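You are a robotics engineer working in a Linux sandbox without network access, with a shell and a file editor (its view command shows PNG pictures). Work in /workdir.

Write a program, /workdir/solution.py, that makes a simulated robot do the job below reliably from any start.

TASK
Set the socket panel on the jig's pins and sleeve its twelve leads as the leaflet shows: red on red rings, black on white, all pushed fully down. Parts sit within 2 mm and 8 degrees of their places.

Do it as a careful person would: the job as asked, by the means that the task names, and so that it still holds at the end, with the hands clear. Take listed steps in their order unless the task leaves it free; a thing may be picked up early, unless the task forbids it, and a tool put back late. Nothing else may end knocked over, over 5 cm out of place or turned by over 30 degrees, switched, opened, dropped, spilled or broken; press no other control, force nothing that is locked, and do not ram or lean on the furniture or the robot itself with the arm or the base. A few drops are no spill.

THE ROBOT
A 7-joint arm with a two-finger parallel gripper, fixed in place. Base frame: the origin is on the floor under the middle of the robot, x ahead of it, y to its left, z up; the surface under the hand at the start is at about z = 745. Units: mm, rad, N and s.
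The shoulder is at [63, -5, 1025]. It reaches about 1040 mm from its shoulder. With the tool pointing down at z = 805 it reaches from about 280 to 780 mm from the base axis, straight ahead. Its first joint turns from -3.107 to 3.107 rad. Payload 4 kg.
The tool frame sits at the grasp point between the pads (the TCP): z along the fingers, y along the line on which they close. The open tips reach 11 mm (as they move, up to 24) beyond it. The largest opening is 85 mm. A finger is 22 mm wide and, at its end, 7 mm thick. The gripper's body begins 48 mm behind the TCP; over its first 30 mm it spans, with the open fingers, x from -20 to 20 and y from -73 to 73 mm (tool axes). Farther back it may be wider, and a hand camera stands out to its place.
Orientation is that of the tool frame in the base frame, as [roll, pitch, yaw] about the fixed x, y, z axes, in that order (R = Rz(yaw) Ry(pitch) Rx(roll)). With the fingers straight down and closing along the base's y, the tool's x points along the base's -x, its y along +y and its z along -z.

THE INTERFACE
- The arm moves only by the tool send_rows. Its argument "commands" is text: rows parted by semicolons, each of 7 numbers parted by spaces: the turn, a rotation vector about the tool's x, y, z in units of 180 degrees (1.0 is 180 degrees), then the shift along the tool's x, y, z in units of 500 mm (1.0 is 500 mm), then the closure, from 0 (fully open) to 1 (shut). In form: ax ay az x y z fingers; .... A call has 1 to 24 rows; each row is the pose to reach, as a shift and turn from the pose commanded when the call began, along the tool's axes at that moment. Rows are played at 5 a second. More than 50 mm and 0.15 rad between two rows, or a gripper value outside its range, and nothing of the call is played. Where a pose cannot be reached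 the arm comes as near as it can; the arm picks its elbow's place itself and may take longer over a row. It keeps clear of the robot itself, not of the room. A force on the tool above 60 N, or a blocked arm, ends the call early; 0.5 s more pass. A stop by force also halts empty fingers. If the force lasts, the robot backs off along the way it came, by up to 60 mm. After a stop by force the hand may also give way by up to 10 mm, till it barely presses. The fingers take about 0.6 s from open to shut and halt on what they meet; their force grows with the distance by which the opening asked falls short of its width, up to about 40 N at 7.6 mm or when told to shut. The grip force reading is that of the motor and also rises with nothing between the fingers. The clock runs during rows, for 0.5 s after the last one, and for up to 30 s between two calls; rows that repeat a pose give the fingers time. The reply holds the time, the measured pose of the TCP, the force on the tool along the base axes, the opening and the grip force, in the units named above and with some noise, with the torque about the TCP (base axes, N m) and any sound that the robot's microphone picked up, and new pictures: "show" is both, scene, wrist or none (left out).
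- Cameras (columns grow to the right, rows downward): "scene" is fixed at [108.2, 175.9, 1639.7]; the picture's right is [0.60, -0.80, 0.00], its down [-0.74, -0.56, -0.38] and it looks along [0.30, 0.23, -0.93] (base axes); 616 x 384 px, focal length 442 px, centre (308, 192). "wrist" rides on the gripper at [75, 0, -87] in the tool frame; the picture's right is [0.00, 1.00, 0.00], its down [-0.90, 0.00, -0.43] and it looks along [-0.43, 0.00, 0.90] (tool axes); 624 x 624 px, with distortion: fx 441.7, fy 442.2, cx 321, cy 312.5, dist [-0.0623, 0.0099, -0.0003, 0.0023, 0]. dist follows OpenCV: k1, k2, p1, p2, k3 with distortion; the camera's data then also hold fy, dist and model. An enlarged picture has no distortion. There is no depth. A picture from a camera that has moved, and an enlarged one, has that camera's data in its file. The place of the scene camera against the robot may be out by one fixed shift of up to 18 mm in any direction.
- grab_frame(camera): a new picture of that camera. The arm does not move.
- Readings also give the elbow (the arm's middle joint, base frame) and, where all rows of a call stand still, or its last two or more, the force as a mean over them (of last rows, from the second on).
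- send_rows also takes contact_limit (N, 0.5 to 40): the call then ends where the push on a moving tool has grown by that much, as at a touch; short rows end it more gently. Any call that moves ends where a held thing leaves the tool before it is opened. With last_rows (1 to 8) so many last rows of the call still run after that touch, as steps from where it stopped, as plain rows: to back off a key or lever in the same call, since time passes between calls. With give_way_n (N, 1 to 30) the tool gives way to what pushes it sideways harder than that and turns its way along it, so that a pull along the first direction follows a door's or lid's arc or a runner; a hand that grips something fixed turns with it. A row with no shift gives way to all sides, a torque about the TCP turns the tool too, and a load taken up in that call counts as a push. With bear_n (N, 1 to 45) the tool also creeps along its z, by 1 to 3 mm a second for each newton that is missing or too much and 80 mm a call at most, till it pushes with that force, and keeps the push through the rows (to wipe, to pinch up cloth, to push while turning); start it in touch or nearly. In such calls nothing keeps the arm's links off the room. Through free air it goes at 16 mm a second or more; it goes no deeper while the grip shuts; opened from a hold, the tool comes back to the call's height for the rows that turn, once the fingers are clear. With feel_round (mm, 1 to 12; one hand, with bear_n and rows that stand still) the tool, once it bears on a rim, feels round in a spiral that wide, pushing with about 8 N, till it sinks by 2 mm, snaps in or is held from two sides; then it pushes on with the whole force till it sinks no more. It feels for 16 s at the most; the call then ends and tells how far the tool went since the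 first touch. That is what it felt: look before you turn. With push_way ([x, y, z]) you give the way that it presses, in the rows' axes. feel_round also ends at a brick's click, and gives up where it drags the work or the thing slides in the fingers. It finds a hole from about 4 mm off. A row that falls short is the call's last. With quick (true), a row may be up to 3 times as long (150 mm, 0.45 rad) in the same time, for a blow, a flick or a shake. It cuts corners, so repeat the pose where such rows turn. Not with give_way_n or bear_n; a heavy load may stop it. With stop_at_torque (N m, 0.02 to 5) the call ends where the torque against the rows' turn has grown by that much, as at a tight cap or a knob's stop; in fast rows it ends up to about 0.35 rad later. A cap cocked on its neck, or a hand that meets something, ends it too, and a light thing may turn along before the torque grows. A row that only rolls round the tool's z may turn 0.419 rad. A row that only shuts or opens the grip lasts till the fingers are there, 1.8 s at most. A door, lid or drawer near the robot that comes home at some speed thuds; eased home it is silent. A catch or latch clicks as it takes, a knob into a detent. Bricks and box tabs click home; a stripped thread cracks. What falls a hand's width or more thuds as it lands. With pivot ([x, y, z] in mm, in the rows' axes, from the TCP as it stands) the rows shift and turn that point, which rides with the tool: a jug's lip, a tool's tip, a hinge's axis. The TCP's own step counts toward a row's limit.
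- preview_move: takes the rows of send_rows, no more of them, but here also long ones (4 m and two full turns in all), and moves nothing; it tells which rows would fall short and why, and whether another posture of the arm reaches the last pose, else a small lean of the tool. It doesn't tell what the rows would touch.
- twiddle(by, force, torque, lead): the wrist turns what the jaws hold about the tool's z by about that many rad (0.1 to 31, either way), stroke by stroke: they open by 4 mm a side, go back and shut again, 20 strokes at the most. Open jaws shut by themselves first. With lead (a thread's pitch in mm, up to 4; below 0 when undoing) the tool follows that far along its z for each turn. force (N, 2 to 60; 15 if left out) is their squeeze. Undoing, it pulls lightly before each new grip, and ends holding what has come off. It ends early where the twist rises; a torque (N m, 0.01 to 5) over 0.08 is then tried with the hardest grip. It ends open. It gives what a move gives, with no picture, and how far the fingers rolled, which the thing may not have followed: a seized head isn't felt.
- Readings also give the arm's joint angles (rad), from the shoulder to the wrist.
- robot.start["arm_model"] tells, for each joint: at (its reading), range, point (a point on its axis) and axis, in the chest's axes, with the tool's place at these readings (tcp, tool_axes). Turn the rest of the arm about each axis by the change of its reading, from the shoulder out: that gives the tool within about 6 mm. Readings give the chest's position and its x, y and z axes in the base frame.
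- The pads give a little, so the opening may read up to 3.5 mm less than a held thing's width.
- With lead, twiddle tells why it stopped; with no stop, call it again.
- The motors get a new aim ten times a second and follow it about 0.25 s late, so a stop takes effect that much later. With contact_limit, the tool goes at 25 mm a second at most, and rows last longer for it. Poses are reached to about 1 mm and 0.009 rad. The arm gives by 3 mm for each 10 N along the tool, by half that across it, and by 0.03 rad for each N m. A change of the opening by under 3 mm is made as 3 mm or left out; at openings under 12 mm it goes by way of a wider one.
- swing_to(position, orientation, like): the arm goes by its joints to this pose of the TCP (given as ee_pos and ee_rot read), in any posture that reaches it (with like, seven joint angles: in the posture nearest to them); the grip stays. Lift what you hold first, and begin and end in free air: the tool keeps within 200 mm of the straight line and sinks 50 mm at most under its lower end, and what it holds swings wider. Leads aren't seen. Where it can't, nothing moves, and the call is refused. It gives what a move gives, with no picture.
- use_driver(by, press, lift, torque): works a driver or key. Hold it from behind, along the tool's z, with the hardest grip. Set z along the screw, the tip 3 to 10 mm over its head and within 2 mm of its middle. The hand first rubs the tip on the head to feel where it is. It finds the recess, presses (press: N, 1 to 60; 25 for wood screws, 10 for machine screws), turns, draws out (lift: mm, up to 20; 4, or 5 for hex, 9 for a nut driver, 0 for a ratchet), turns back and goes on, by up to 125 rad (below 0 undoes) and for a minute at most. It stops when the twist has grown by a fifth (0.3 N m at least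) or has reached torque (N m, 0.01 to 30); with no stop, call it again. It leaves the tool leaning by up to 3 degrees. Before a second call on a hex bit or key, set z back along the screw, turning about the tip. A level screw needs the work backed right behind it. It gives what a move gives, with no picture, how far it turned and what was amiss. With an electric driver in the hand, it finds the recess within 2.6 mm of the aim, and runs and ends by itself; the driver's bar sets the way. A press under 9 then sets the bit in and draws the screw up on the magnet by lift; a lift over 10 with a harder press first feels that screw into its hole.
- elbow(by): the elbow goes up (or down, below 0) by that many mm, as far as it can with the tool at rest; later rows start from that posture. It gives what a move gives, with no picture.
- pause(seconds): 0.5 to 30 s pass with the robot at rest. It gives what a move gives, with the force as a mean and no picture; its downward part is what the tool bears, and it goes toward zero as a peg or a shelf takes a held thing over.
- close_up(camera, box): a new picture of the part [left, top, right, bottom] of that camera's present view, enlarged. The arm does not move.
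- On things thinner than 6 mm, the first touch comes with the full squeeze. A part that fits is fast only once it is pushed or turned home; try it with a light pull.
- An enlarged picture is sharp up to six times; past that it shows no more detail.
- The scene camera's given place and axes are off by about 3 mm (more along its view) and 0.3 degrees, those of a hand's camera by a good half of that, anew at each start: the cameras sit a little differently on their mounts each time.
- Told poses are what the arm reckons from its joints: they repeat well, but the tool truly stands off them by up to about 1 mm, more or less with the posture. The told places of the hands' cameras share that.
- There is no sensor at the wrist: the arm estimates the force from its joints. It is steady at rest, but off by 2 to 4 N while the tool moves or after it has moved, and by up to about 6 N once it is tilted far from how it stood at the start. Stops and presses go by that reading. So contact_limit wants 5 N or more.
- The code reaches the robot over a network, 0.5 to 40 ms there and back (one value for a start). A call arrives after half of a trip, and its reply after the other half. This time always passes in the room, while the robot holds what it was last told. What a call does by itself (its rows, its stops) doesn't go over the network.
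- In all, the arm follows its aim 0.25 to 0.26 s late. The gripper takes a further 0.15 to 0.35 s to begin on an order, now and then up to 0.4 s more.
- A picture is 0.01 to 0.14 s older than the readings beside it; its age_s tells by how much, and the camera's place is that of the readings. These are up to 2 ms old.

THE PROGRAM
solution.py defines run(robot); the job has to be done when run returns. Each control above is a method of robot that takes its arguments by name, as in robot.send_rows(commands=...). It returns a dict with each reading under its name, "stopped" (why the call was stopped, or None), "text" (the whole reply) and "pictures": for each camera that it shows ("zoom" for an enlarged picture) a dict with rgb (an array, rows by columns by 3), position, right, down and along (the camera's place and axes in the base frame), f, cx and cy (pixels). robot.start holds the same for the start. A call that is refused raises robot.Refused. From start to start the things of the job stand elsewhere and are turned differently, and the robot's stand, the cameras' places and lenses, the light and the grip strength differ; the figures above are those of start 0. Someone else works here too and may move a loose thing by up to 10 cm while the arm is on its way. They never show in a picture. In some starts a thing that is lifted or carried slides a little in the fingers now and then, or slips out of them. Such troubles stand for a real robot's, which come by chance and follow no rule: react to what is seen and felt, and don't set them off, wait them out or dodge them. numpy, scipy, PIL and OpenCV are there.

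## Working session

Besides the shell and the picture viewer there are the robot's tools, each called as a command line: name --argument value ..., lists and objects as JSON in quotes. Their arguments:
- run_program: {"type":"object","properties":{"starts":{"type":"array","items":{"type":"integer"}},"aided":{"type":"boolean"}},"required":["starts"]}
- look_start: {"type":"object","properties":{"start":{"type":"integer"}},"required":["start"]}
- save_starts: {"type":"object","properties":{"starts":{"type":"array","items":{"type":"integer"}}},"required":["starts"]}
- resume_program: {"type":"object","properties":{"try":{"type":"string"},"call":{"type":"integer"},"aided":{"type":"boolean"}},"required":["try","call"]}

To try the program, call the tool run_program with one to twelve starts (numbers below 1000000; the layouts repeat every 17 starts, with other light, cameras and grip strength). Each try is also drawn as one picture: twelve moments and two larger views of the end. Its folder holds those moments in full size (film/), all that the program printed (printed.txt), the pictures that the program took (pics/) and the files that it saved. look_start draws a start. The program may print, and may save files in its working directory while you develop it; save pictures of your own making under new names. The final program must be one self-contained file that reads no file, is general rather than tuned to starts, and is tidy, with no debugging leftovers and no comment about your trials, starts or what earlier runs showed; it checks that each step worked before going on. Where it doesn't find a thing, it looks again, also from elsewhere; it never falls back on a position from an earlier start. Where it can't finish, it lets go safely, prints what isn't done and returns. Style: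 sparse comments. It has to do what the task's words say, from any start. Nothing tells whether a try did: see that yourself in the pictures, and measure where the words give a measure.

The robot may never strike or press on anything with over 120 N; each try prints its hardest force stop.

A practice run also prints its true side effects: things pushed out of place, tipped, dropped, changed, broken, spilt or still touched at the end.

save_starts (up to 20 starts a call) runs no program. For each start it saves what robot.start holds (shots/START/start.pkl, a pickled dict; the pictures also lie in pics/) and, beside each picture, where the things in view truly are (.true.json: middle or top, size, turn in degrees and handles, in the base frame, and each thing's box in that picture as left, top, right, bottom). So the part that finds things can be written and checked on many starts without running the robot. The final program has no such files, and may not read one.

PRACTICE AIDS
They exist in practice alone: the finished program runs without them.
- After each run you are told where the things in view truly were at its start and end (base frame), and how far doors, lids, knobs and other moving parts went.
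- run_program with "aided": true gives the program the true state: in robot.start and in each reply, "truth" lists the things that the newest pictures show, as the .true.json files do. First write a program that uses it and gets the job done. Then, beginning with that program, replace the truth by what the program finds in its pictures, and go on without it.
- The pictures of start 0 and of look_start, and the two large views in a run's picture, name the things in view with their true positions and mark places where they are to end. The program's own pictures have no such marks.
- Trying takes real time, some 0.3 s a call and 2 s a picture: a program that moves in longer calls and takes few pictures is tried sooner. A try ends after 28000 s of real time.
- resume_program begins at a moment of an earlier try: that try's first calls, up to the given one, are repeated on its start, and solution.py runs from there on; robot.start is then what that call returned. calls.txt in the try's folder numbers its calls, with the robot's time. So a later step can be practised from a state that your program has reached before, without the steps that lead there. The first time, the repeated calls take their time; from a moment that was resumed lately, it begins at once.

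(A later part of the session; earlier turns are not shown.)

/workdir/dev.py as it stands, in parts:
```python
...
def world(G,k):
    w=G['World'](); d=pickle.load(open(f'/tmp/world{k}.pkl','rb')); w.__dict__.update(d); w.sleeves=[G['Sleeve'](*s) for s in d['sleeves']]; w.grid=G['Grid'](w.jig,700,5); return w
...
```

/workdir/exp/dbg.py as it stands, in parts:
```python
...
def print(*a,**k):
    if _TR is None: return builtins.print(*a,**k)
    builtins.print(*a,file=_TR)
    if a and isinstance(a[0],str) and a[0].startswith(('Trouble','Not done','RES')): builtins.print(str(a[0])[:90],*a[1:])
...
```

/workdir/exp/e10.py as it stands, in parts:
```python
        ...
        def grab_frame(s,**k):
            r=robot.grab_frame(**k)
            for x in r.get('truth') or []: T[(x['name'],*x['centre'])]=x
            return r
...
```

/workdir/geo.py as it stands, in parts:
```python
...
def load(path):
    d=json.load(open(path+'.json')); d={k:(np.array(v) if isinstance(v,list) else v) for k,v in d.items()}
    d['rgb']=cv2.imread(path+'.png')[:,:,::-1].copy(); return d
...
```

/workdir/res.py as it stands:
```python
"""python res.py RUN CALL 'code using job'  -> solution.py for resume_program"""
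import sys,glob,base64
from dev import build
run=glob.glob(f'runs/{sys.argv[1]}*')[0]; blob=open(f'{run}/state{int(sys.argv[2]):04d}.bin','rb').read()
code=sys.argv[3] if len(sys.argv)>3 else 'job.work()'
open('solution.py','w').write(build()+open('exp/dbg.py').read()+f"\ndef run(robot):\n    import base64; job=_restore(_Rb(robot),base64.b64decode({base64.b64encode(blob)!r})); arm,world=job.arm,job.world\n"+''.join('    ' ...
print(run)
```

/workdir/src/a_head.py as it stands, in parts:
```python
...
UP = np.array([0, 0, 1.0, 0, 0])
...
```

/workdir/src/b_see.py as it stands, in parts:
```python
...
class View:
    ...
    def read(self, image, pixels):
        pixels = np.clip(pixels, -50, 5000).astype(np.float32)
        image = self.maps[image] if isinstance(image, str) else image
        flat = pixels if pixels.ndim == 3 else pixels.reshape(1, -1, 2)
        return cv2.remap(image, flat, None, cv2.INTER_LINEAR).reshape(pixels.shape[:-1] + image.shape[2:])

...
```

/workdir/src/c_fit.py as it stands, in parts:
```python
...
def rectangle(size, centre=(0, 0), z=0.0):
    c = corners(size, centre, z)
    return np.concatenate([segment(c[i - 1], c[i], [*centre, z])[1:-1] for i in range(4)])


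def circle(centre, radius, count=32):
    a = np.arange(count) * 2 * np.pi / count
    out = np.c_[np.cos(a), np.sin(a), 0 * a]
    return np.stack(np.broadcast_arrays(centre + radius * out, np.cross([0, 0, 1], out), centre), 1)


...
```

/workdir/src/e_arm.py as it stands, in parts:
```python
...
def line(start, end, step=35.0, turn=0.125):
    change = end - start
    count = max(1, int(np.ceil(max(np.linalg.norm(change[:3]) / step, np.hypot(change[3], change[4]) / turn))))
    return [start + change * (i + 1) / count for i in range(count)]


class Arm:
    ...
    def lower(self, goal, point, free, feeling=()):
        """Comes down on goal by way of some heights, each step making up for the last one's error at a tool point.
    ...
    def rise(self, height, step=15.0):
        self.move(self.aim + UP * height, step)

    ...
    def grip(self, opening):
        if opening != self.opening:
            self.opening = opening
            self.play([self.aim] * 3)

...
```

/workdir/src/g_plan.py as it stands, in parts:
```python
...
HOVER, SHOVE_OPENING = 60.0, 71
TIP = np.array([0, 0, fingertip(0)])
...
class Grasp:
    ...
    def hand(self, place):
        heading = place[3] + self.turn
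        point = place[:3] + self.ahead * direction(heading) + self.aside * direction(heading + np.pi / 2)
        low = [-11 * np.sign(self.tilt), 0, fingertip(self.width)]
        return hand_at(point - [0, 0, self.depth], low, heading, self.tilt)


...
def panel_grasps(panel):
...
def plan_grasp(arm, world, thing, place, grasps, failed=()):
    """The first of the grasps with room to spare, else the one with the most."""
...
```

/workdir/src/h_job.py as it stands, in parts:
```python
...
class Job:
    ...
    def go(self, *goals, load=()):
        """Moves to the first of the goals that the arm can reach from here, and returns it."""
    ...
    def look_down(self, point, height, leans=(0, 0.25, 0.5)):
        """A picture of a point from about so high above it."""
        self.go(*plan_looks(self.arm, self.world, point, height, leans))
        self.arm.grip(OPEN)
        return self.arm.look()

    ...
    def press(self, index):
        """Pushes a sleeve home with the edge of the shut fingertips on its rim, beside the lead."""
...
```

View /workdir/runs/051_start310/film.png

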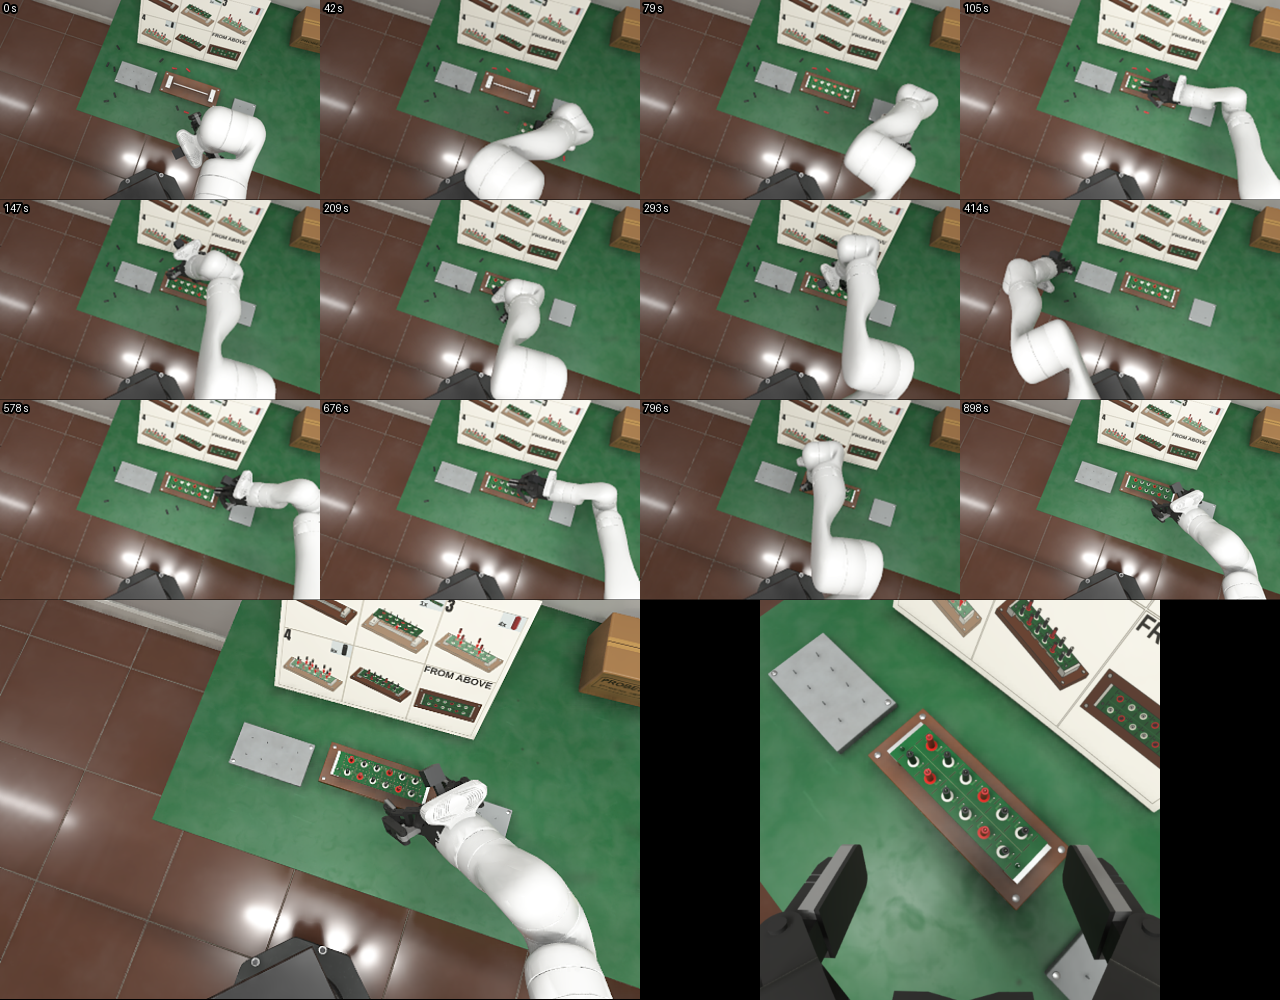

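```bash
cd /workdir; python - <<'E'
import cv2,glob,numpy as np
for d in sorted(glob.glob('runs/0[345]*')):
    f=d+'/film.png'
    im=cv2.imread(f)
    if im is None: continue
    b=im[-400:]
    m=(b[...,0]>240)&(b[...,2]>240)&(b[...,1]<30)
    n=len(open(d+'/calls.txt').readlines())
    if n>300: print(d,im.shape,n,'scene',m[:,:640].sum(),'wrist',m[:,640:].sum())
E
```

```text
runs/034_start16 (1000, 1280, 3) 641 scene 434 wrist 2
runs/035_start0 (1000, 1280, 3) 632 scene 0 wrist 0
runs/035_start1 (1000, 1280, 3) 639 scene 0 wrist 0
runs/035_start2 (1000, 1280, 3) 588 scene 289 wrist 6
runs/035_start25 (1000, 1280, 3) 3358 scene 213 wrist 11
runs/035_start3 (1000, 1280, 3) 539 scene 738 wrist 0
runs/035_start43 (1000, 1280, 3) 624 scene 0 wrist 0
runs/036_start25 (1000, 1280, 3) 1822 scene 356 wrist 2
runs/037_start208 (1000, 1280, 3) 892 scene 236 wrist 0
runs/037_start211 (1000, 1280, 3) 613 scene 0 wrist 0
runs/037_start215 (1000, 1280, 3) 708 scene 276 wrist 0
runs/037_start217 (1000, 1280, 3) 1595 scene 640 wrist 0
runs/037_start218 (1000, 1280, 3) 657 scene 415 wrist 0
runs/038_start210 (1000, 1280, 3) 1509 scene 0 wrist 0
runs/039_start210 (1000, 1280, 3) 917 scene 654 wrist 0
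runs/041_start208 (1000, 1280, 3) 315 scene 0 wrist 0
runs/043_start210 (1000, 1280, 3) 1359 scene 625 wrist 0
runs/044_start210 (1000, 1280, 3) 442 scene 159 wrist 0
runs/045_start225 (1000, 1280, 3) 624 scene 0 wrist 0
runs/045_start226 (1000, 1280, 3) 573 scene 0 wrist 0
runs/045_start227 (1000, 1280, 3) 2126 scene 316 wrist 5
runs/045_start229 (1000, 1280, 3) 696 scene 0 wrist 0
runs/045_start232 (1000, 1280, 3) 569 scene 0 wrist 0
runs/045_start234 (1000, 1280, 3) 932 scene 0 wrist 0
runs/046_start210 (1000, 1280, 3) 592 scene 679 wrist 0
runs/048_start210 (1000, 1280, 3) 378 scene 642 wrist 0
runs/049_start210 (1000, 1280, 3) 394 scene 599 wrist 0
runs/050_start109 (1000, 1280, 3) 625 scene 0 wrist 0
runs/050_start111 (1000, 1280, 3) 633 scene 0 wrist 0
runs/050_start114 (1000, 1280, 3) 664 scene 0 wrist 0
runs/050_start231 (1000, 1280, 3) 585 scene 58 wrist 0
runs/050_start236 (1000, 1280, 3) 554 scene 123 wrist 0
runs/050_start244 (1000, 1280, 3) 725 scene 0 wrist 0
runs/051_start306 (1000, 1280, 3) 612 scene 0 wrist 0
runs/051_start307 (1000, 1280, 3) 616 scene 0 wrist 0
runs/051_start308 (1000, 1280, 3) 602 scene 0 wrist 0
runs/051_start309 (1000, 1280, 3) 526 scene 0 wrist 0
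runs/051_start310 (1000, 1280, 3) 585 scene 0 wrist 0
runs/051_start311 (1000, 1280, 3) 565 scene 0 wrist 0
```

```bash
cd /workdir; python - <<'E'
import cv2,glob,numpy as np,json,pickle,zlib
rows=[]
for d in sorted(glob.glob('runs/0[345]*')):
    im=cv2.imread(d+'/film.png')
    if im is None: continue
    b=im[-400:]
    m=(b[...,0]>240)&(b[...,2]>240)&(b[...,1]<30)
    n=len(open(d+'/calls.txt').readlines())
    st=sorted(glob.glob(d+'/state*.bin')); js=glob.glob(d+'/pics/*_scene.json')
    if n>300 and js:
        c=json.load(open(js[0])); p=np.array(c['position'])
        if st:
            s=pickle.loads(zlib.decompress(open(st[-1],'rb').read())); j=s['world']['jig']; pr=len(s['job']['pressed'])
        else: j=np.array([460,420,770,5.5]); pr=-1
        v=p-j[:3]; a=np.degrees(np.arctan2(v[1],v[0])-j[3])%360
        rows.append((np.degrees(np.arcsin(v[2]/np.linalg.norm(v))),d,np.linalg.norm(v),c['f'],a,pr,m[:,:640].sum()))
for r in sorted(rows): print('elev %.0f %s dist %.0f f %.0f az %.0f pressed %d labels %d'%r)
E
```

```text
elev 29 runs/034_start16 dist 982 f 512 az 315 pressed 12 labels 434
elev 36 runs/037_start208 dist 985 f 480 az 205 pressed 0 labels 236
elev 36 runs/051_start309 dist 1033 f 528 az 221 pressed 12 labels 0
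elev 39 runs/045_start225 dist 1014 f 494 az 223 pressed 12 labels 0
elev 40 runs/035_start3 dist 1047 f 528 az 227 pressed 12 labels 738
elev 47 runs/045_start226 dist 977 f 482 az 242 pressed 12 labels 0
elev 55 runs/050_start231 dist 983 f 465 az 208 pressed 12 labels 58
elev 57 runs/037_start211 dist 929 f 514 az 314 pressed 12 labels 0
elev 63 runs/035_start0 dist 973 f 442 az 252 pressed 12 labels 0
elev 65 runs/037_start217 dist 1065 f 528 az 232 pressed 0 labels 640
elev 65 runs/045_start229 dist 1078 f 528 az 273 pressed 12 labels 0
elev 66 runs/035_start25 dist 1085 f 528 az 277 pressed 4 labels 213
elev 66 runs/045_start234 dist 1050 f 528 az 297 pressed 12 labels 0
elev 66 runs/050_start244 dist 1037 f 528 az 247 pressed 12 labels 0
elev 66 runs/050_start111 dist 1038 f 528 az 309 pressed 12 labels 0
elev 66 runs/051_start311 dist 1017 f 505 az 303 pressed 12 labels 0
elev 67 runs/051_start306 dist 984 f 528 az 233 pressed 12 labels 0
elev 67 runs/037_start218 dist 1014 f 499 az 289 pressed 12 labels 415
elev 67 runs/045_start227 dist 1020 f 518 az 242 pressed 12 labels 316
elev 68 runs/050_start109 dist 974 f 522 az 288 pressed 12 labels 0
elev 69 runs/035_start1 dist 1000 f 521 az 263 pressed 12 labels 0
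elev 69 runs/035_start43 dist 1055 f 523 az 249 pressed 12 labels 0
elev 72 runs/045_start232 dist 1035 f 470 az 260 pressed 12 labels 0
elev 72 runs/051_start307 dist 993 f 480 az 266 pressed 12 labels 0
elev 73 runs/037_start215 dist 1009 f 445 az 260 pressed 4 labels 276
elev 73 runs/051_start308 dist 1030 f 528 az 277 pressed 12 labels 0
elev 73 runs/050_start236 dist 990 f 463 az 243 pressed 12 labels 123
elev 75 runs/035_start2 dist 1026 f 507 az 255 pressed 12 labels 289
elev 75 runs/051_start310 dist 1017 f 500 az 266 pressed 12 labels 0
elev 75 runs/050_start114 dist 1039 f 494 az 283 pressed 12 labels 0
```

```bash
cd /workdir; python - <<'E'
import cv2,numpy as np
ims=[]
for d in ['034_start16','035_start3','037_start218','045_start227','035_start2','050_start236']:
    im=cv2.imread(f'runs/{d}/film.png')[-400:,:640].copy(); cv2.putText(im,d,(4,390),0,.6,(255,255,255),2); ims.append(im)
cv2.imwrite('/tmp/lab.png',np.vstack([np.hstack(ims[i:i+2]) for i in (0,2,4)]))
E
cat start0/pics/000_scene.json | head -c 600; ls shots | head -3; cat shots/$(ls shots | head -1)/pics/*scene.true.json | head -c 1200
```

```text
{"position": [108.2, 175.9, 1639.7], "right": [0.6004, -0.7997, 0.0], "down": [-0.7412, -0.5564, -0.3755], "along": [0.3003, 0.2254, -0.9268], "f": 442.0, "cx": 308.0, "cy": 192.0, "age_s": 0.029}0
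1
10
{"time_s": 0.0, "things": [{"name": "twelve-up socket panel", "centre": [390.0, 318.0, 763.0], "size": [180.0, 50.0, 35.0], "yaw": -44.0, "tilt": 0, "foot_top_z": [745.0, 780.0], "box": [295, 201, 382, 236]}, {"name": "long black sleeve", "centre": [447.0, 572.0, 749.0], "size": [7.0, 7.0, 20.0], "yaw": 55.0, "tilt": 90, "foot_top_z": [745.0, 752.0]}, {"name": "long black sleeve", "centre": [442.0, 500.0, 748.0], "size": [7.0, 7.0, 20.0], "yaw": 141.0, "tilt": 90, "foot_top_z": [744.0, 753.0]}, {"name": "long black sleeve", "centre": [586.0, 421.0, 749.0], "size": [7.0, 7.0, 20.0], "yaw": -177.0, "tilt": 90, "foot_top_z": [745.0, 752.0]}, {"name": "long black sleeve", "centre": [530.0, 227.0, 749.0], "size": [7.0, 7.0, 20.0], "yaw": -176.0, "tilt": 90, "foot_top_z": [745.0, 752.0], "box": [404, 190, 413, 197]}, {"name": "long black sleeve", "centre": [297.0, 412.0, 749.0], "size": [7.0, 7.0, 20.0], "yaw": 163.0, "tilt": 90, "foot_top_z": [745.0, 752.0], "box": [273, 222, 280, 231]}, {"name": "long black sleeve", "centre": [235.0, 464.0, 749.0], "size": [7.0, 7.0, 20.0], "yaw": 23.0, "tilt": 90, "foot_top_z": [745.0, 752.0], "box": [233, 233, 244, 238]}, {"name": "long black sleeve"
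```

View /tmp/lab.png

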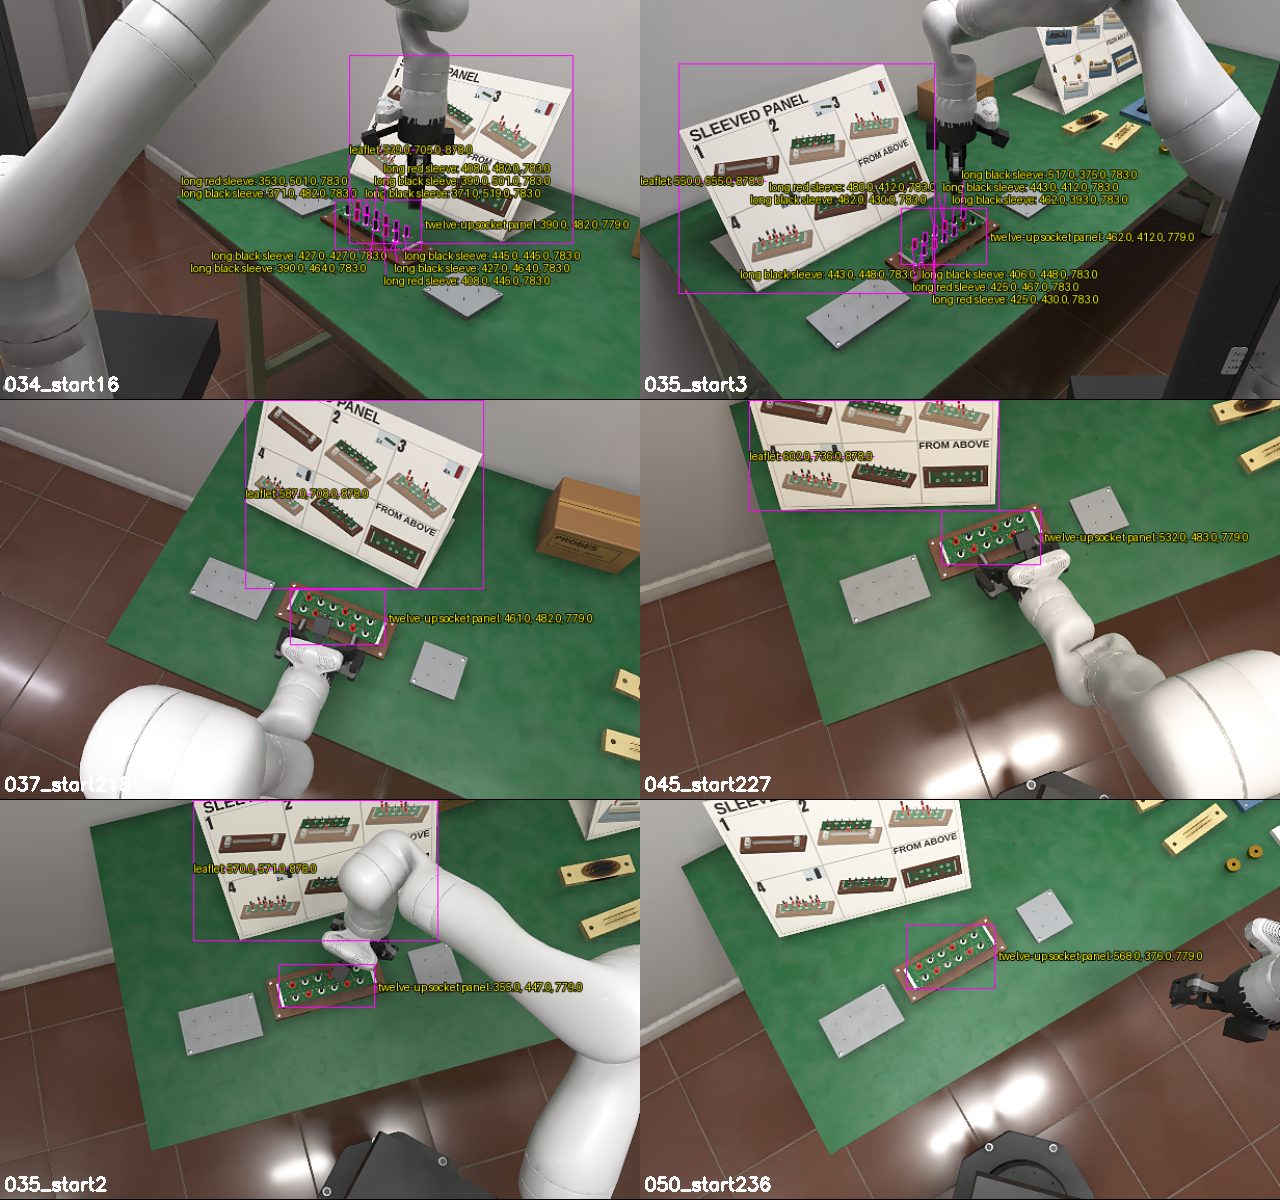

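```bash
cd /workdir; python - <<'E'
import json,glob
for s in sorted(int(x.split('/')[-1]) for x in glob.glob('shots/*')):
    out=[]
    for k in ('scene','wrist'):
        t=json.load(open(glob.glob(f'shots/{s}/pics/*{k}.true.json')[0]))['things']
        out.append((len(t),sum('box' in x for x in t),[('box' in x) for x in t if x['name']=='leaflet'],[('box' in x) for x in t if 'panel' in x['name']]))
    print(s,out)
E
tail -3 runs/035_start0/calls.txt runs/035_start2/calls.txt runs/050_start231/calls.txt runs/050_start114/calls.txt
```

```text
0 [(14, 9, [True], [True]), (14, 12, [True], [True])]
1 [(13, 13, [], [True]), (13, 13, [], [True])]
2 [(14, 14, [True], [True]), (14, 7, [True], [True])]
3 [(12, 10, [], [True]), (12, 5, [], [False])]
4 [(13, 13, [], [True]), (13, 3, [], [True])]
5 [(13, 12, [], [True]), (13, 7, [], [True])]
6 [(13, 13, [], [True]), (13, 13, [], [True])]
7 [(14, 11, [True], [True]), (14, 10, [True], [True])]
8 [(13, 13, [], [True]), (13, 11, [], [True])]
9 [(12, 10, [True], [True]), (12, 4, [True], [True])]
10 [(12, 12, [], [True]), (12, 12, [], [True])]
11 [(12, 12, [], [True]), (12, 6, [], [True])]
12 [(14, 13, [True], [True]), (14, 10, [True], [True])]
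13 [(13, 11, [True], [True]), (13, 12, [True], [True])]
14 [(13, 12, [], [True]), (13, 11, [], [True])]
15 [(12, 12, [], [True]), (12, 1, [], [False])]
16 [(13, 8, [], [True]), (13, 12, [], [True])]
23 [(13, 10, [], [True]), (13, 4, [], [False])]
25 [(13, 13, [], [True]), (13, 3, [], [False])]
43 [(13, 12, [], [True]), (13, 12, [], [True])]
100 [(13, 13, [], [True]), (13, 10, [], [True])]
101 [(13, 12, [], [True]), (13, 5, [], [True])]
102 [(13, 13, [], [True]), (13, 12, [], [True])]
103 [(14, 11, [True], [True]), (14, 11, [True], [True])]
104 [(14, 12, [True], [True]), (14, 11, [True], [True])]
105 [(11, 9, [], [True]), (11, 5, [], [False])]
106 [(13, 11, [], [True]), (13, 12, [], [True])]
107 [(13, 2, [], [True]), (13, 13, [], [True])]
108 [(13, 13, [], [True]), (13, 13, [], [True])]
109 [(13, 13, [], [True]), (13, 12, [], [True])]
110 [(13, 13, [], [True]), (13, 12, [], [True])]
111 [(12, 12, [], [True]), (12, 10, [], [True])]
112 [(13, 9, [], [False]), (13, 11, [], [True])]
113 [(13, 13, [], [True]), (13, 11, [], [True])]
114 [(13, 12, [], [True]), (13, 12, [], [True])]
115 [(13, 13, [], [True]), (13, 12, [], [True])]
116 [(13, 12, [], [True]), (13, 11, [], [True])]tail: option used in invalid context -- 3
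```

```bash
cd /workdir; for r in 035_start2 035_start3 037_start218 045_start227 050_start231 050_start236 - 035_start0 035_start1 035_start43 037_start211 045_start225 045_start226 045_start229 045_start232 045_start234 050_start109 050_start111 050_start114 050_start244 051_start306 051_start307 051_start308 051_start309 051_start310 051_start311; do [ $r = - ] && { echo; continue; }; f=runs/$r/trace.txt; echo "$r presses $(grep -c '\] press' $f) push $(grep -c '\] push' $f) pushTrue $(grep -c 'push -> True' $f) heard $(grep -c HEARD $f) snaps $(grep HEARD $f | grep -c snap) other: $(grep HEARD $f | grep -v snap | cut -c1-70 | sort | uniq -c | tr '\n' ' ')"; done; grep -B3 -A2 HEARD runs/050_start231/trace.txt | head -30 | cut -c1-200
```

```text
035_start2 presses 12 push 12 pushTrue 12 heard 12 snaps 12 other: 
035_start3 presses 12 push 12 pushTrue 12 heard 12 snaps 12 other: 
037_start218 presses 12 push 13 pushTrue 12 heard 12 snaps 12 other: 
045_start227 presses 12 push 12 pushTrue 12 heard 12 snaps 12 other: 
050_start231 presses 12 push 12 pushTrue 12 heard 12 snaps 12 other: 
050_start236 presses 12 push 12 pushTrue 12 heard 12 snaps 12 other: 

035_start0 presses 12 push 12 pushTrue 12 heard 12 snaps 12 other: 
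035_start1 presses 12 push 12 pushTrue 12 heard 12 snaps 12 other: 
035_start43 presses 12 push 13 pushTrue 12 heard 12 snaps 12 other: 
037_start211 presses 12 push 12 pushTrue 12 heard 12 snaps 12 other: 
045_start225 presses 12 push 12 pushTrue 12 heard 12 snaps 12 other: 
045_start226 presses 12 push 12 pushTrue 12 heard 12 snaps 12 other: 
045_start229 presses 12 push 12 pushTrue 12 heard 12 snaps 12 other: 
045_start232 presses 12 push 12 pushTrue 12 heard 12 snaps 12 other: 
045_start234 presses 12 push 12 pushTrue 12 heard 12 snaps 12 other: 
050_start109 presses 12 push 12 pushTrue 12 heard 12 snaps 12 other: 
050_start111 presses 12 push 13 pushTrue 12 heard 12 snaps 12 other: 
050_start114 presses 12 push 12 pushTrue 12 heard 12 snaps 12 other: 
050_start244 presses 12 push 12 pushTrue 12 heard 12 snaps 12 other: 
051_start306 presses 12 push 12 pushTrue 12 heard 12 snaps 12 other: 
051_start307 presses 12 push 12 pushTrue 12 heard 12 snaps 12 other: 
051_start308 presses 12 push 12 pushTrue 12 heard 12 snaps 12 other: 
051_start309 presses 12 push 12 pushTrue 12 heard 12 snaps 12 other: 
051_start310 presses 12 push 13 pushTrue 12 heard 12 snaps 12 other: 
051_start311 presses 12 push 12 pushTrue 12 heard 12 snaps 12 other: 
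   fit37 ring 0.98 [566.94, 447.23, 772.72, 5.5, 0.0] moved [0.04, -0.11, -0.3, 0.0, 0.0]
 lower -> h 0.29 True off 0.49 -0.25 w 0.0
 [299s #177] push 793.82
   HEARD ['heard: snap'] snap
   push -> True w 0.0
[308s #183] press 4
   fit38 ring 0.97 [567.2, 446.96, 772.62, 5.5, 0.0] moved [0.0, -0.03, -0.1, 0.0, 0.0]
 lower -> h 0.30 True off 0.24 -0.72 w 0.0
 [314s #189] push 793.72
   HEARD ['heard: snap'] snap
   push -> True w 0.0
[321s #194] press 6
   fit39 ring 0.98 [567.29, 447.04, 772.78, 5.5, 0.0] moved [-0.03, 0.08, 0.16, -0.0, 0.0]
 lower -> h 0.16 True off 0.35 -0.31 w 0.0
 [327s #200] push 793.88
   HEARD ['heard: snap'] snap
   push -> True w 0.0
[332s #203] press 9
   fit40 ring 0.97 [567.37, 446.97, 772.64, 5.5, 0.0] moved [-0.01, -0.05, -0.13, 0.0, 0.0]
 lower -> h 0.20 True off -0.10 -0.06 w 0.0
 [338s #209] push 793.74
   HEARD ['heard: snap'] snap
   push -> True w 0.0
[345s #214] take_sleeve black[569.3, 587.1, 748.5, 0.8] G(turn180 t-30 a6.5 s0 o16.0 m4.5)
--
   fit106 ring 0.99 [567.04, 447.31, 772.39, 5.5, 0.0] moved [-0.04, -0.0, -0.18, 0.0, 0.0]
 lower -> h 0.23 True off 0.43 0.55 w 0.0
 [803s #494] push 793.49
   HEARD ['heard: snap'] snap
   push -> True w 0.0
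```

```bash
cd /workdir; grep "\] press\|\] check_leads" runs/051_start309/trace.txt | tail -5; python res.py 051_start309 $(grep "\] press" runs/051_start309/trace.txt | tail -2 | head -1 | sed 's/.*#\([0-9]*\)\].*/\1/') 'def tell(tag):
    r=robot.grab_frame(camera="wrist"); t=r.get("truth"); t=t.get("things") if isinstance(t,dict) else t
    builtins.print("RES",tag,None if t is None else [(x["name"].split()[-2][:3] if " " in x["name"] else x["name"],x["centre"][2],x.get("tilt")) for x in t])
for i in range(12):
    if i not in job.pressed:
        job.look_down(world.panel,200,(0.35,0.5)); tell(f"before {i}"); job.press(i)
tell("after last")
job.look_down(world.panel,200,(0.35,0.5)); tell("look")
job.withdraw(); tell("withdrawn")'
```

```text
[748s #478] press 7
[761s #488] press 8
[773s #498] press 10
[786s #509] press 11
[798s #519] check_leads
runs/051_start309
```

resume_program --try "051_start309" --call 498 --aided true

```text
start 309: the program ran to its end; ended at 821 s after 43 calls; force stops 0; side effects: none; picture: runs/052_start309/film.png
truly, at the start (base frame, mm): twelve-up socket panel middle [382.0, 601.0, 763.0], turned 129.0 degrees; long black sleeve middle [246.0, 687.0, 749.0], turned 29.0 degrees; long black sleeve middle [350.0, 340.0, 749.0], turned -84.0 degrees; long black sleeve middle [269.0, 427.0, 748.0], turned 162.0 degrees; long black sleeve middle [273.0, 352.0, 749.0], turned -172.0 degrees; long black sleeve middle [297.0, 488.0, 758.0], turned 33.0 degrees; long black sleeve middle [209.0, 448.0, 749.0], turned -37.0 degrees; long black sleeve middle [363.0, 301.0, 749.0], turned 5.0 degrees; long black sleeve middle [486.0, 538.0, 749.0], turned -30.0 degrees; long red sleeve middle [756.0, 189.0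, 749.0], turned -162.0 degrees; long red sleeve middle [530.0, 480.0, 749.0], turned 113.0 degrees; long red sleeve middle [663.0, 381.0, 749.0], turned -95.0 degrees; long red sleeve middle [361.0, 250.0, 749.0], turned 7.0 degrees
truly, at the end (base frame, mm): 
RES before 10 [('soc', 779.0, 0), ('bla', 783.0, 180), ('bla', 783.0, 0), ('bla', 783.0, 0), ('bla', 783.0, 180), ('bla', 783.0, 0), ('bla', 783.0, 180), ('bla', 784.0, 0), ('bla', 784.0, 0), ('red', 783.0, 0), ('red', 783.0, 180), ('red', 783.0, 0), ('red', 783.0, 180), ('leaflet', 878.0, 0)]
RES before 11 [('soc', 779.0, 0), ('bla', 783.0, 180), ('bla', 783.0, 0), ('bla', 783.0, 0), ('bla', 783.0, 180), ('bla', 783.0, 0), ('bla', 783.0, 180), ('bla', 783.0, 0), ('bla', 784.0, 0), ('red', 783.0, 0), ('red', 783.0, 180), ('red', 783.0, 0), ('red', 783.0, 180), ('leaflet', 878.0, 0)]
RES after last []
RES look []
RES withdrawn []
```

```bash
cd /workdir; grep "\] press\|\] check_leads" runs/050_start236/trace.txt | tail -3; python res.py 050_start236 $(grep "\] press" runs/050_start236/trace.txt | tail -1 | sed 's/.*#\([0-9]*\)\].*/\1/') 'def tell(tag):
    r=robot.grab_frame(camera="wrist"); t=r.get("truth"); t=t.get("things") if isinstance(t,dict) else t
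    builtins.print("RES",tag,"jig",world.jig.round(2).tolist(),"panel",world.panel.round(3).tolist(),job.colours)
    for x in t: builtins.print("  ",x["name"][-16:],x["centre"],x["tilt"],x["yaw"],x["foot_top_z"],to_local(world.panel,x["centre"]).round(1)[:2].tolist(),[k for k in x if k not in ("name","centre","tilt","yaw","foot_top_z","size","box")])
for i in range(12):
    if i not in job.pressed: job.press(i)
job.look_down(world.panel,200,(0.35,0.5)); tell("look")
arm.zoom(world.panel[:3],200)
job.withdraw()'
```

```text
[823s #528] press 10
[833s #537] press 11
[845s #547] check_leads
runs/050_start236
```

resume_program --try "050_start236" --call 537 --aided true

```text
start 236: the program ran to its end; ended at 853 s after 18 calls; force stops 0; side effects: none; picture: runs/053_start236/film.png
truly, at the start (base frame, mm): twelve-up socket panel middle [440.0, 306.0, 763.0], turned -49.0 degrees; long black sleeve middle [384.0, 556.0, 759.0], turned 55.0 degrees; long black sleeve middle [458.0, 187.0, 749.0], turned 133.0 degrees; long black sleeve middle [642.0, 274.0, 748.0], turned -63.0 degrees; long black sleeve middle [461.0, 367.0, 749.0], turned -69.0 degrees; long black sleeve middle [447.0, 571.0, 749.0], turned 177.0 degrees; long black sleeve middle [444.0, 417.0, 749.0], turned -16.0 degrees; long black sleeve middle [360.0, 448.0, 749.0], turned -147.0 degrees; long black sleeve middle [503.0, 525.0, 749.0], turned 124.0 degrees; long red sleeve middle [605.0, 149.0, 749.0], turned -86.0 degrees; long red sleeve middle [525.0, 305.0, 749.0], turned -41.0 degrees; long red sleeve middle [750.0, 282.0, 749.0], turned 145.0 degrees; long red sleeve middle [567.0, 197.0, 749.0], turned -172.0 degrees
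truly, at the end (base frame, mm): twelve-up socket panel middle [568.0, 376.0, 779.0], turned -45.0 degrees; long black sleeve middle [568.0, 395.0, 783.0], turned 144.0 degrees; long black sleeve middle [604.0, 321.0, 783.0], turned -134.0 degrees; long black sleeve middle [623.0, 339.0, 783.0], turned -123.0 degrees; long black sleeve middle [549.0, 413.0, 783.0], turned 132.0 degrees; long black sleeve middle [549.0, 376.0, 783.0], turned -80.0 degrees; long black sleeve middle [604.0, 358.0, 783.0], turned 112.0 degrees; long black sleeve middle [568.0, 358.0, 783.0], turned 140.0 degrees; long black sleeve middle [512.0, 413.0, 783.0], turned 169.0 degrees; long red sleeve middle [531.0, 431.0, 783.0], turned -174.0 degrees; long red sleeve middle [586.0, 376.0, 783.0], turned 139.0 degrees; long red sleeve middle [531.0, 395.0, 783.0], turned -72.0 degrees; long red sleeve middle [586.0, 339.0, 783.0], turned 134.0 degrees; leaflet middle [711.0, 603.0, 878.0], turned -60.0 degrees
RES look jig [567.4, 375.48, 770.0, 5.5, 0.0] panel [568.214, 375.293, 773.563, 5.496, 0.0] ['black', 'red', 'black', 'black', 'red', 'black', 'red', 'black', 'black', 'red', 'black', 'black']
   -up socket panel [568.0, 376.0, 779.0] 0 -45.0 [761.0, 796.0] [-0.7, 0.3] []
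   ong black sleeve [568.0, 395.0, 783.0] 0 144.0 [773.0, 793.0] [-14.1, 13.8] []
   ong black sleeve [604.0, 321.0, 783.0] 0 -134.0 [773.0, 793.0] [63.7, -13.0] []
   ong black sleeve [623.0, 339.0, 783.0] 0 -123.0 [773.0, 793.0] [64.4, 13.2] []
   ong black sleeve [549.0, 413.0, 783.0] 180 132.0 [773.0, 793.0] [-40.3, 13.0] []
   ong black sleeve [549.0, 376.0, 783.0] 0 -80.0 [773.0, 793.0] [-14.1, -13.1] []
   ong black sleeve [604.0, 358.0, 783.0] 180 112.0 [773.0, 793.0] [37.5, 13.1] []
   ong black sleeve [568.0, 358.0, 783.0] 0 140.0 [773.0, 793.0] [12.1, -12.4] []
   ong black sleeve [512.0, 413.0, 783.0] 0 169.0 [773.0, 793.0] [-66.4, -13.2] []
   long red sleeve [531.0, 431.0, 783.0] 0 -174.0 [773.0, 793.0] [-65.7, 13.0] []
   long red sleeve [586.0, 376.0, 783.0] 0 139.0 [773.0, 793.0] [12.1, 13.1] []
   long red sleeve [531.0, 395.0, 783.0] 180 -72.0 [773.0, 793.0] [-40.2, -12.4] []
   long red sleeve [586.0, 339.0, 783.0] 180 134.0 [773.0, 793.0] [38.3, -13.0] []
   leaflet [711.0, 603.0, 878.0] 0 -60.0 [745.0, 1010.0] [-60.5, 261.9] []
```

```bash
cd /workdir; cat > exp/pull.txt <<'E'
def tell(tag):
    r=robot.grab_frame(camera="wrist"); t=r.get("truth"); t=t.get("things") if isinstance(t,dict) else t
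    builtins.print("RES",tag,len(t),[(x["centre"],x["tilt"]) for x in t if "panel" in x["name"]],"z",round(arm.position[2],1),"aim",round(arm.aim[2],1),"F",arm.reply["force"],"w",arm.width,arm.reply["stopped"],arm.reply.get("heard"))
world.sleeves=[]
panel=np.r_[world.panel[:5],0]; world.panel=panel
grasp=plan_grasp(arm,world,world.panel,world.panel,panel_grasps(world.panel))
job.go(grasp.hand(panel)+UP*HOVER); arm.grip(grasp.opening); tell("above")
arm.lower(grasp.hand(panel),TIP,(30,16),(0,)); arm.grip(0); tell("gripped")
for k in range(5):
    try: arm.rise(2,1)
    except Trouble as e: builtins.print("RES",e)
    tell("pull")
E
python res.py 050_start236 537 "$(cat exp/pull.txt)"
```

```text
runs/050_start236
```

resume_program --try "050_start236" --call 537 --aided true

```text
start 236: the program ran to its end; ended at 852 s after 19 calls; force stops 0; side effects: sl panel is still touched; picture: runs/054_start236/film.png
truly, at the start (base frame, mm): twelve-up socket panel middle [440.0, 306.0, 763.0], turned -49.0 degrees; long black sleeve middle [384.0, 556.0, 759.0], turned 55.0 degrees; long black sleeve middle [458.0, 187.0, 749.0], turned 133.0 degrees; long black sleeve middle [642.0, 274.0, 748.0], turned -63.0 degrees; long black sleeve middle [461.0, 367.0, 749.0], turned -69.0 degrees; long black sleeve middle [447.0, 571.0, 749.0], turned 177.0 degrees; long black sleeve middle [444.0, 417.0, 749.0], turned -16.0 degrees; long black sleeve middle [360.0, 448.0, 749.0], turned -147.0 degrees; long black sleeve middle [503.0, 525.0, 749.0], turned 124.0 degrees; long red sleeve middle [605.0, 149.0, 749.0], turned -86.0 degrees; long red sleeve middle [525.0, 305.0, 749.0], turned -41.0 degrees; long red sleeve middle [750.0, 282.0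, 749.0], turned 145.0 degrees; long red sleeve middle [567.0, 197.0, 749.0], turned -172.0 degrees
truly, at the end (base frame, mm): twelve-up socket panel middle [568.0, 376.0, 788.0], turned -45.0 degrees; long black sleeve middle [568.0, 394.0, 793.0], turned 144.0 degrees; long black sleeve middle [604.0, 321.0, 793.0], turned -134.0 degrees; long black sleeve middle [623.0, 339.0, 794.0], turned -122.0 degrees; long black sleeve middle [549.0, 413.0, 793.0], turned 132.0 degrees; long black sleeve middle [549.0, 376.0, 793.0], turned -80.0 degrees; long black sleeve middle [604.0, 357.0, 793.0], turned 112.0 degrees; long black sleeve middle [568.0, 357.0, 793.0], turned 139.0 degrees; long black sleeve middle [512.0, 413.0, 793.0], turned 169.0 degrees; long red sleeve middle [531.0, 431.0, 793.0], turned -174.0 degrees; long red sleeve middle [586.0, 376.0, 793.0], turned 139.0 degrees; long red sleeve middle [531.0, 394.0, 793.0], turned -72.0 degrees; long red sleeve middle [586.0, 339.0, 793.0], turned 134.0 degrees; leaflet middle [711.0, 603.0, 878.0], turned -60.0 degrees
RES above 0 [] z 848.5 aim 849.1 F [0.4, -1.8, 0.0] w 64.8 None None
RES gripped 14 [([567.0, 376.0, 779.0], 0)] z 789.5 aim 789.6 F [1.5, -2.1, 1.1] w 50.0 None None
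RES pull 14 [([567.0, 376.0, 780.0], 0)] z 791.2 aim 791.6 F [1.0, -0.4, -0.9] w 50.0 None None
RES pull 14 [([567.0, 376.0, 782.0], 0)] z 793.2 aim 793.6 F [0.4, 0.4, -2.6] w 50.0 None None
RES pull 14 [([567.0, 376.0, 784.0], 0)] z 794.8 aim 795.6 F [-0.1, -1.0, -1.8] w 50.0 None None
RES pull 14 [([568.0, 376.0, 786.0], 0)] z 796.9 aim 797.6 F [-0.7, 0.6, -1.0] w 50.0 None None
RES pull 14 [([568.0, 376.0, 788.0], 0)] z 799.1 aim 799.6 F [0.8, 0.3, -1.8] w 50.0 None None
```

```bash
cd /workdir; python res.py 051_start309 498 "$(cat exp/pull.txt)"
```

```text
runs/051_start309
```

resume_program --try "051_start309" --call 498 --aided true

```text
start 309: the program ran to its end; ended at 795 s after 19 calls; force stops 0; side effects: sl panel is still touched; picture: runs/055_start309/film.png
truly, at the start (base frame, mm): twelve-up socket panel middle [382.0, 601.0, 763.0], turned 129.0 degrees; long black sleeve middle [246.0, 687.0, 749.0], turned 29.0 degrees; long black sleeve middle [350.0, 340.0, 749.0], turned -84.0 degrees; long black sleeve middle [269.0, 427.0, 748.0], turned 162.0 degrees; long black sleeve middle [273.0, 352.0, 749.0], turned -172.0 degrees; long black sleeve middle [297.0, 488.0, 758.0], turned 33.0 degrees; long black sleeve middle [209.0, 448.0, 749.0], turned -37.0 degrees; long black sleeve middle [363.0, 301.0, 749.0], turned 5.0 degrees; long black sleeve middle [486.0, 538.0, 749.0], turned -30.0 degrees; long red sleeve middle [756.0, 189.0, 749.0], turned -162.0 degrees; long red sleeve middle [530.0, 480.0, 749.0], turned 113.0 degrees; long red sleeve middle [663.0, 381.0, 749.0], turned -95.0 degrees; long red sleeve middle [361.0, 250.0, 749.0], turned 7.0 degrees
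truly, at the end (base frame, mm): twelve-up socket panel middle [462.0, 412.0, 789.0], turned -45.0 degrees; long black sleeve middle [406.0, 449.0, 793.0], turned -46.0 degrees; long black sleeve middle [498.0, 357.0, 792.0], turned -93.0 degrees; long black sleeve middle [462.0, 431.0, 793.0], turned -74.0 degrees; long black sleeve middle [462.0, 394.0, 793.0], turned -45.0 degrees; long black sleeve middle [443.0, 412.0, 793.0], turned 142.0 degrees; long black sleeve middle [443.0, 449.0, 793.0], turned -40.0 degrees; long black sleeve middle [498.0, 394.0, 794.0], turned 132.0 degrees; long black sleeve middle [517.0, 376.0, 794.0], turned -42.0 degrees; long red sleeve middle [480.0, 412.0, 793.0], turned -45.0 degrees; long red sleeve middle [425.0, 467.0, 793.0], turned -45.0 degrees; long red sleeve middle [480.0, 375.0, 793.0], turned 134.0 degrees; long red sleeve middle [425.0, 431.0, 793.0], turned -45.0 degrees; leaflet middle [550.0, 655.0, 878.0], turned -46.0 degrees
RES above 14 [([461.0, 412.0, 779.0], 0)] z 847.4 aim 847.7 F [-1.6, -1.8, 0.0] w 64.0 None None
RES gripped 14 [([461.0, 412.0, 779.0], 0)] z 788.3 aim 788.1 F [-2.9, -1.3, -0.5] w 50.0 None None
RES pull 14 [([461.0, 412.0, 780.0], 0)] z 789.4 aim 790.1 F [-2.3, -1.6, -1.8] w 50.0 None None
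RES pull 14 [([461.0, 412.0, 782.0], 0)] z 791.3 aim 792.1 F [-3.1, -1.3, -1.8] w 50.0 None None
RES pull 14 [([461.0, 412.0, 785.0], 0)] z 794.1 aim 794.1 F [-3.3, -1.2, -0.6] w 50.0 None None
RES pull 14 [([462.0, 412.0, 787.0], 0)] z 796.1 aim 796.1 F [-3.6, -0.2, -1.1] w 50.0 None None
RES pull 14 [([462.0, 412.0, 789.0], 0)] z 798.0 aim 798.1 F [-3.4, -0.1, -0.8] w 50.0 None None
```

```bash
cd /workdir; cat > exp/pull2.txt <<'E'
def tell(tag):
    out=[]
    for cam in ("wrist","scene"):
        r=robot.grab_frame(camera=cam); t=r.get("truth"); t=t.get("things") if isinstance(t,dict) else t
        out.append((len(t),sum(x["centre"][2]==783 for x in t)))
    builtins.print("RES",tag,round(r["time"]),out)
tell("start")
robot.pause(seconds=3); tell("pause")
job.look_down(world.panel,200,(0.35,0.5)); tell("look")
job.look_down(world.panel,250,(0,)); tell("look2")
for i in range(12):
    if i not in job.pressed: job.press(i); tell("pressed")
robot.pause(seconds=3); tell("pause")
job.look_down(world.panel,200,(0.35,0.5)); tell("look")
robot.pause(seconds=20); tell("pause")
job.look_down(world.panel,250,(0,)); tell("look2")
E
python res.py 050_start236 537 "$(cat exp/pull2.txt)"
```

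```text
runs/050_start236
```

resume_program --try "050_start236" --call 537 --aided true

```text
start 236: the program crashed; ended at 833 s after 2 calls; force stops 0; side effects: none; picture: runs/056_start236/film.png
truly, at the start (base frame, mm): twelve-up socket panel middle [440.0, 306.0, 763.0], turned -49.0 degrees; long black sleeve middle [384.0, 556.0, 759.0], turned 55.0 degrees; long black sleeve middle [458.0, 187.0, 749.0], turned 133.0 degrees; long black sleeve middle [642.0, 274.0, 748.0], turned -63.0 degrees; long black sleeve middle [461.0, 367.0, 749.0], turned -69.0 degrees; long black sleeve middle [447.0, 571.0, 749.0], turned 177.0 degrees; long black sleeve middle [444.0, 417.0, 749.0], turned -16.0 degrees; long black sleeve middle [360.0, 448.0, 749.0], turned -147.0 degrees; long black sleeve middle [503.0, 525.0, 749.0], turned 124.0 degrees; long red sleeve middle [605.0, 149.0, 749.0], turned -86.0 degrees; long red sleeve middle [525.0, 305.0, 749.0], turned -41.0 degrees; long red sleeve middle [750.0, 282.0, 749.0], turned 145.0 degrees; long red sleeve middle [567.0, 197.0, 749.0], turned -172.0 degrees
truly, at the end (base frame, mm): 
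Traceback (most recent call last):
  File "solution.py", line 1892, in run
    tell("start")
    ~~~~^^^^^^^^^
  File "solution.py", line 1891, in tell
    builtins.print("RES",tag,round(r["time"]),out)
                                   ~^^^^^^^^
KeyError: 'time'
```

```bash
cd /workdir; sed -i 's/round(r\["time"\]),//' exp/pull2.txt; python res.py 050_start236 537 "$(cat exp/pull2.txt)"
```

```text
runs/050_start236
```

resume_program --try "050_start236" --call 537 --aided true

```text
start 236: the program ran to its end; ended at 888 s after 45 calls; force stops 0; side effects: none; picture: runs/057_start236/film.png
truly, at the start (base frame, mm): twelve-up socket panel middle [440.0, 306.0, 763.0], turned -49.0 degrees; long black sleeve middle [384.0, 556.0, 759.0], turned 55.0 degrees; long black sleeve middle [458.0, 187.0, 749.0], turned 133.0 degrees; long black sleeve middle [642.0, 274.0, 748.0], turned -63.0 degrees; long black sleeve middle [461.0, 367.0, 749.0], turned -69.0 degrees; long black sleeve middle [447.0, 571.0, 749.0], turned 177.0 degrees; long black sleeve middle [444.0, 417.0, 749.0], turned -16.0 degrees; long black sleeve middle [360.0, 448.0, 749.0], turned -147.0 degrees; long black sleeve middle [503.0, 525.0, 749.0], turned 124.0 degrees; long red sleeve middle [605.0, 149.0, 749.0], turned -86.0 degrees; long red sleeve middle [525.0, 305.0, 749.0], turned -41.0 degrees; long red sleeve middle [750.0, 282.0, 749.0], turned 145.0 degrees; long red sleeve middle [567.0, 197.0, 749.0], turned -172.0 degrees
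truly, at the end (base frame, mm): 
RES start [(0, 0), (0, 0)]
RES pause [(0, 0), (0, 0)]
RES look [(0, 0), (0, 0)]
RES look2 [(0, 0), (0, 0)]
RES pressed [(0, 0), (0, 0)]
RES pause [(0, 0), (0, 0)]
RES look [(0, 0), (0, 0)]
RES pause [(0, 0), (0, 0)]
RES look2 [(0, 0), (0, 0)]
```

```bash
cd /workdir; python - <<'E'
import pickle,numpy as np,cv2
o=pickle.load(open('/tmp/mc1.pkl','rb')); print(len(o))
im=np.full((480,1250,3),255,np.uint8)
def P(x,y): return int(625+5*x),int(240-5*y)
for x in range(-65,66,26):
    for y in(-13,13): cv2.circle(im,P(x,y),17,(0,0,0),1)
cv2.rectangle(im,P(-90,-25),P(90,25),(0,0,0)); cv2.rectangle(im,P(-113,-41),P(113,41),(0,0,0))
from collections import Counter
c=Counter()
for x,y,a,top,sl,m,r in o:
    kind='ok' if m>=1.2 else 'roll' if r else 'tight' if m>0 else 'none'
    c[(top>765,kind)]+=1
    if kind!='ok':
        d=np.array([np.cos(a),np.sin(a)])*3
        cv2.line(im,P(x-d[0],y-d[1]),P(x+d[0],y+d[1]),{'roll':(0,170,0),'tight':(255,120,0),'none':(0,0,255)}[kind],2)
print(sorted(c.items())); cv2.imwrite('/tmp/mc.png',im)
E
```

```text
4005
[((False, 'none'), 405), ((False, 'ok'), 1512), ((False, 'roll'), 50), ((False, 'tight'), 47), ((np.True_, 'none'), 245), ((np.True_, 'ok'), 1513), ((np.True_, 'roll'), 86), ((np.True_, 'tight'), 147)]
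```

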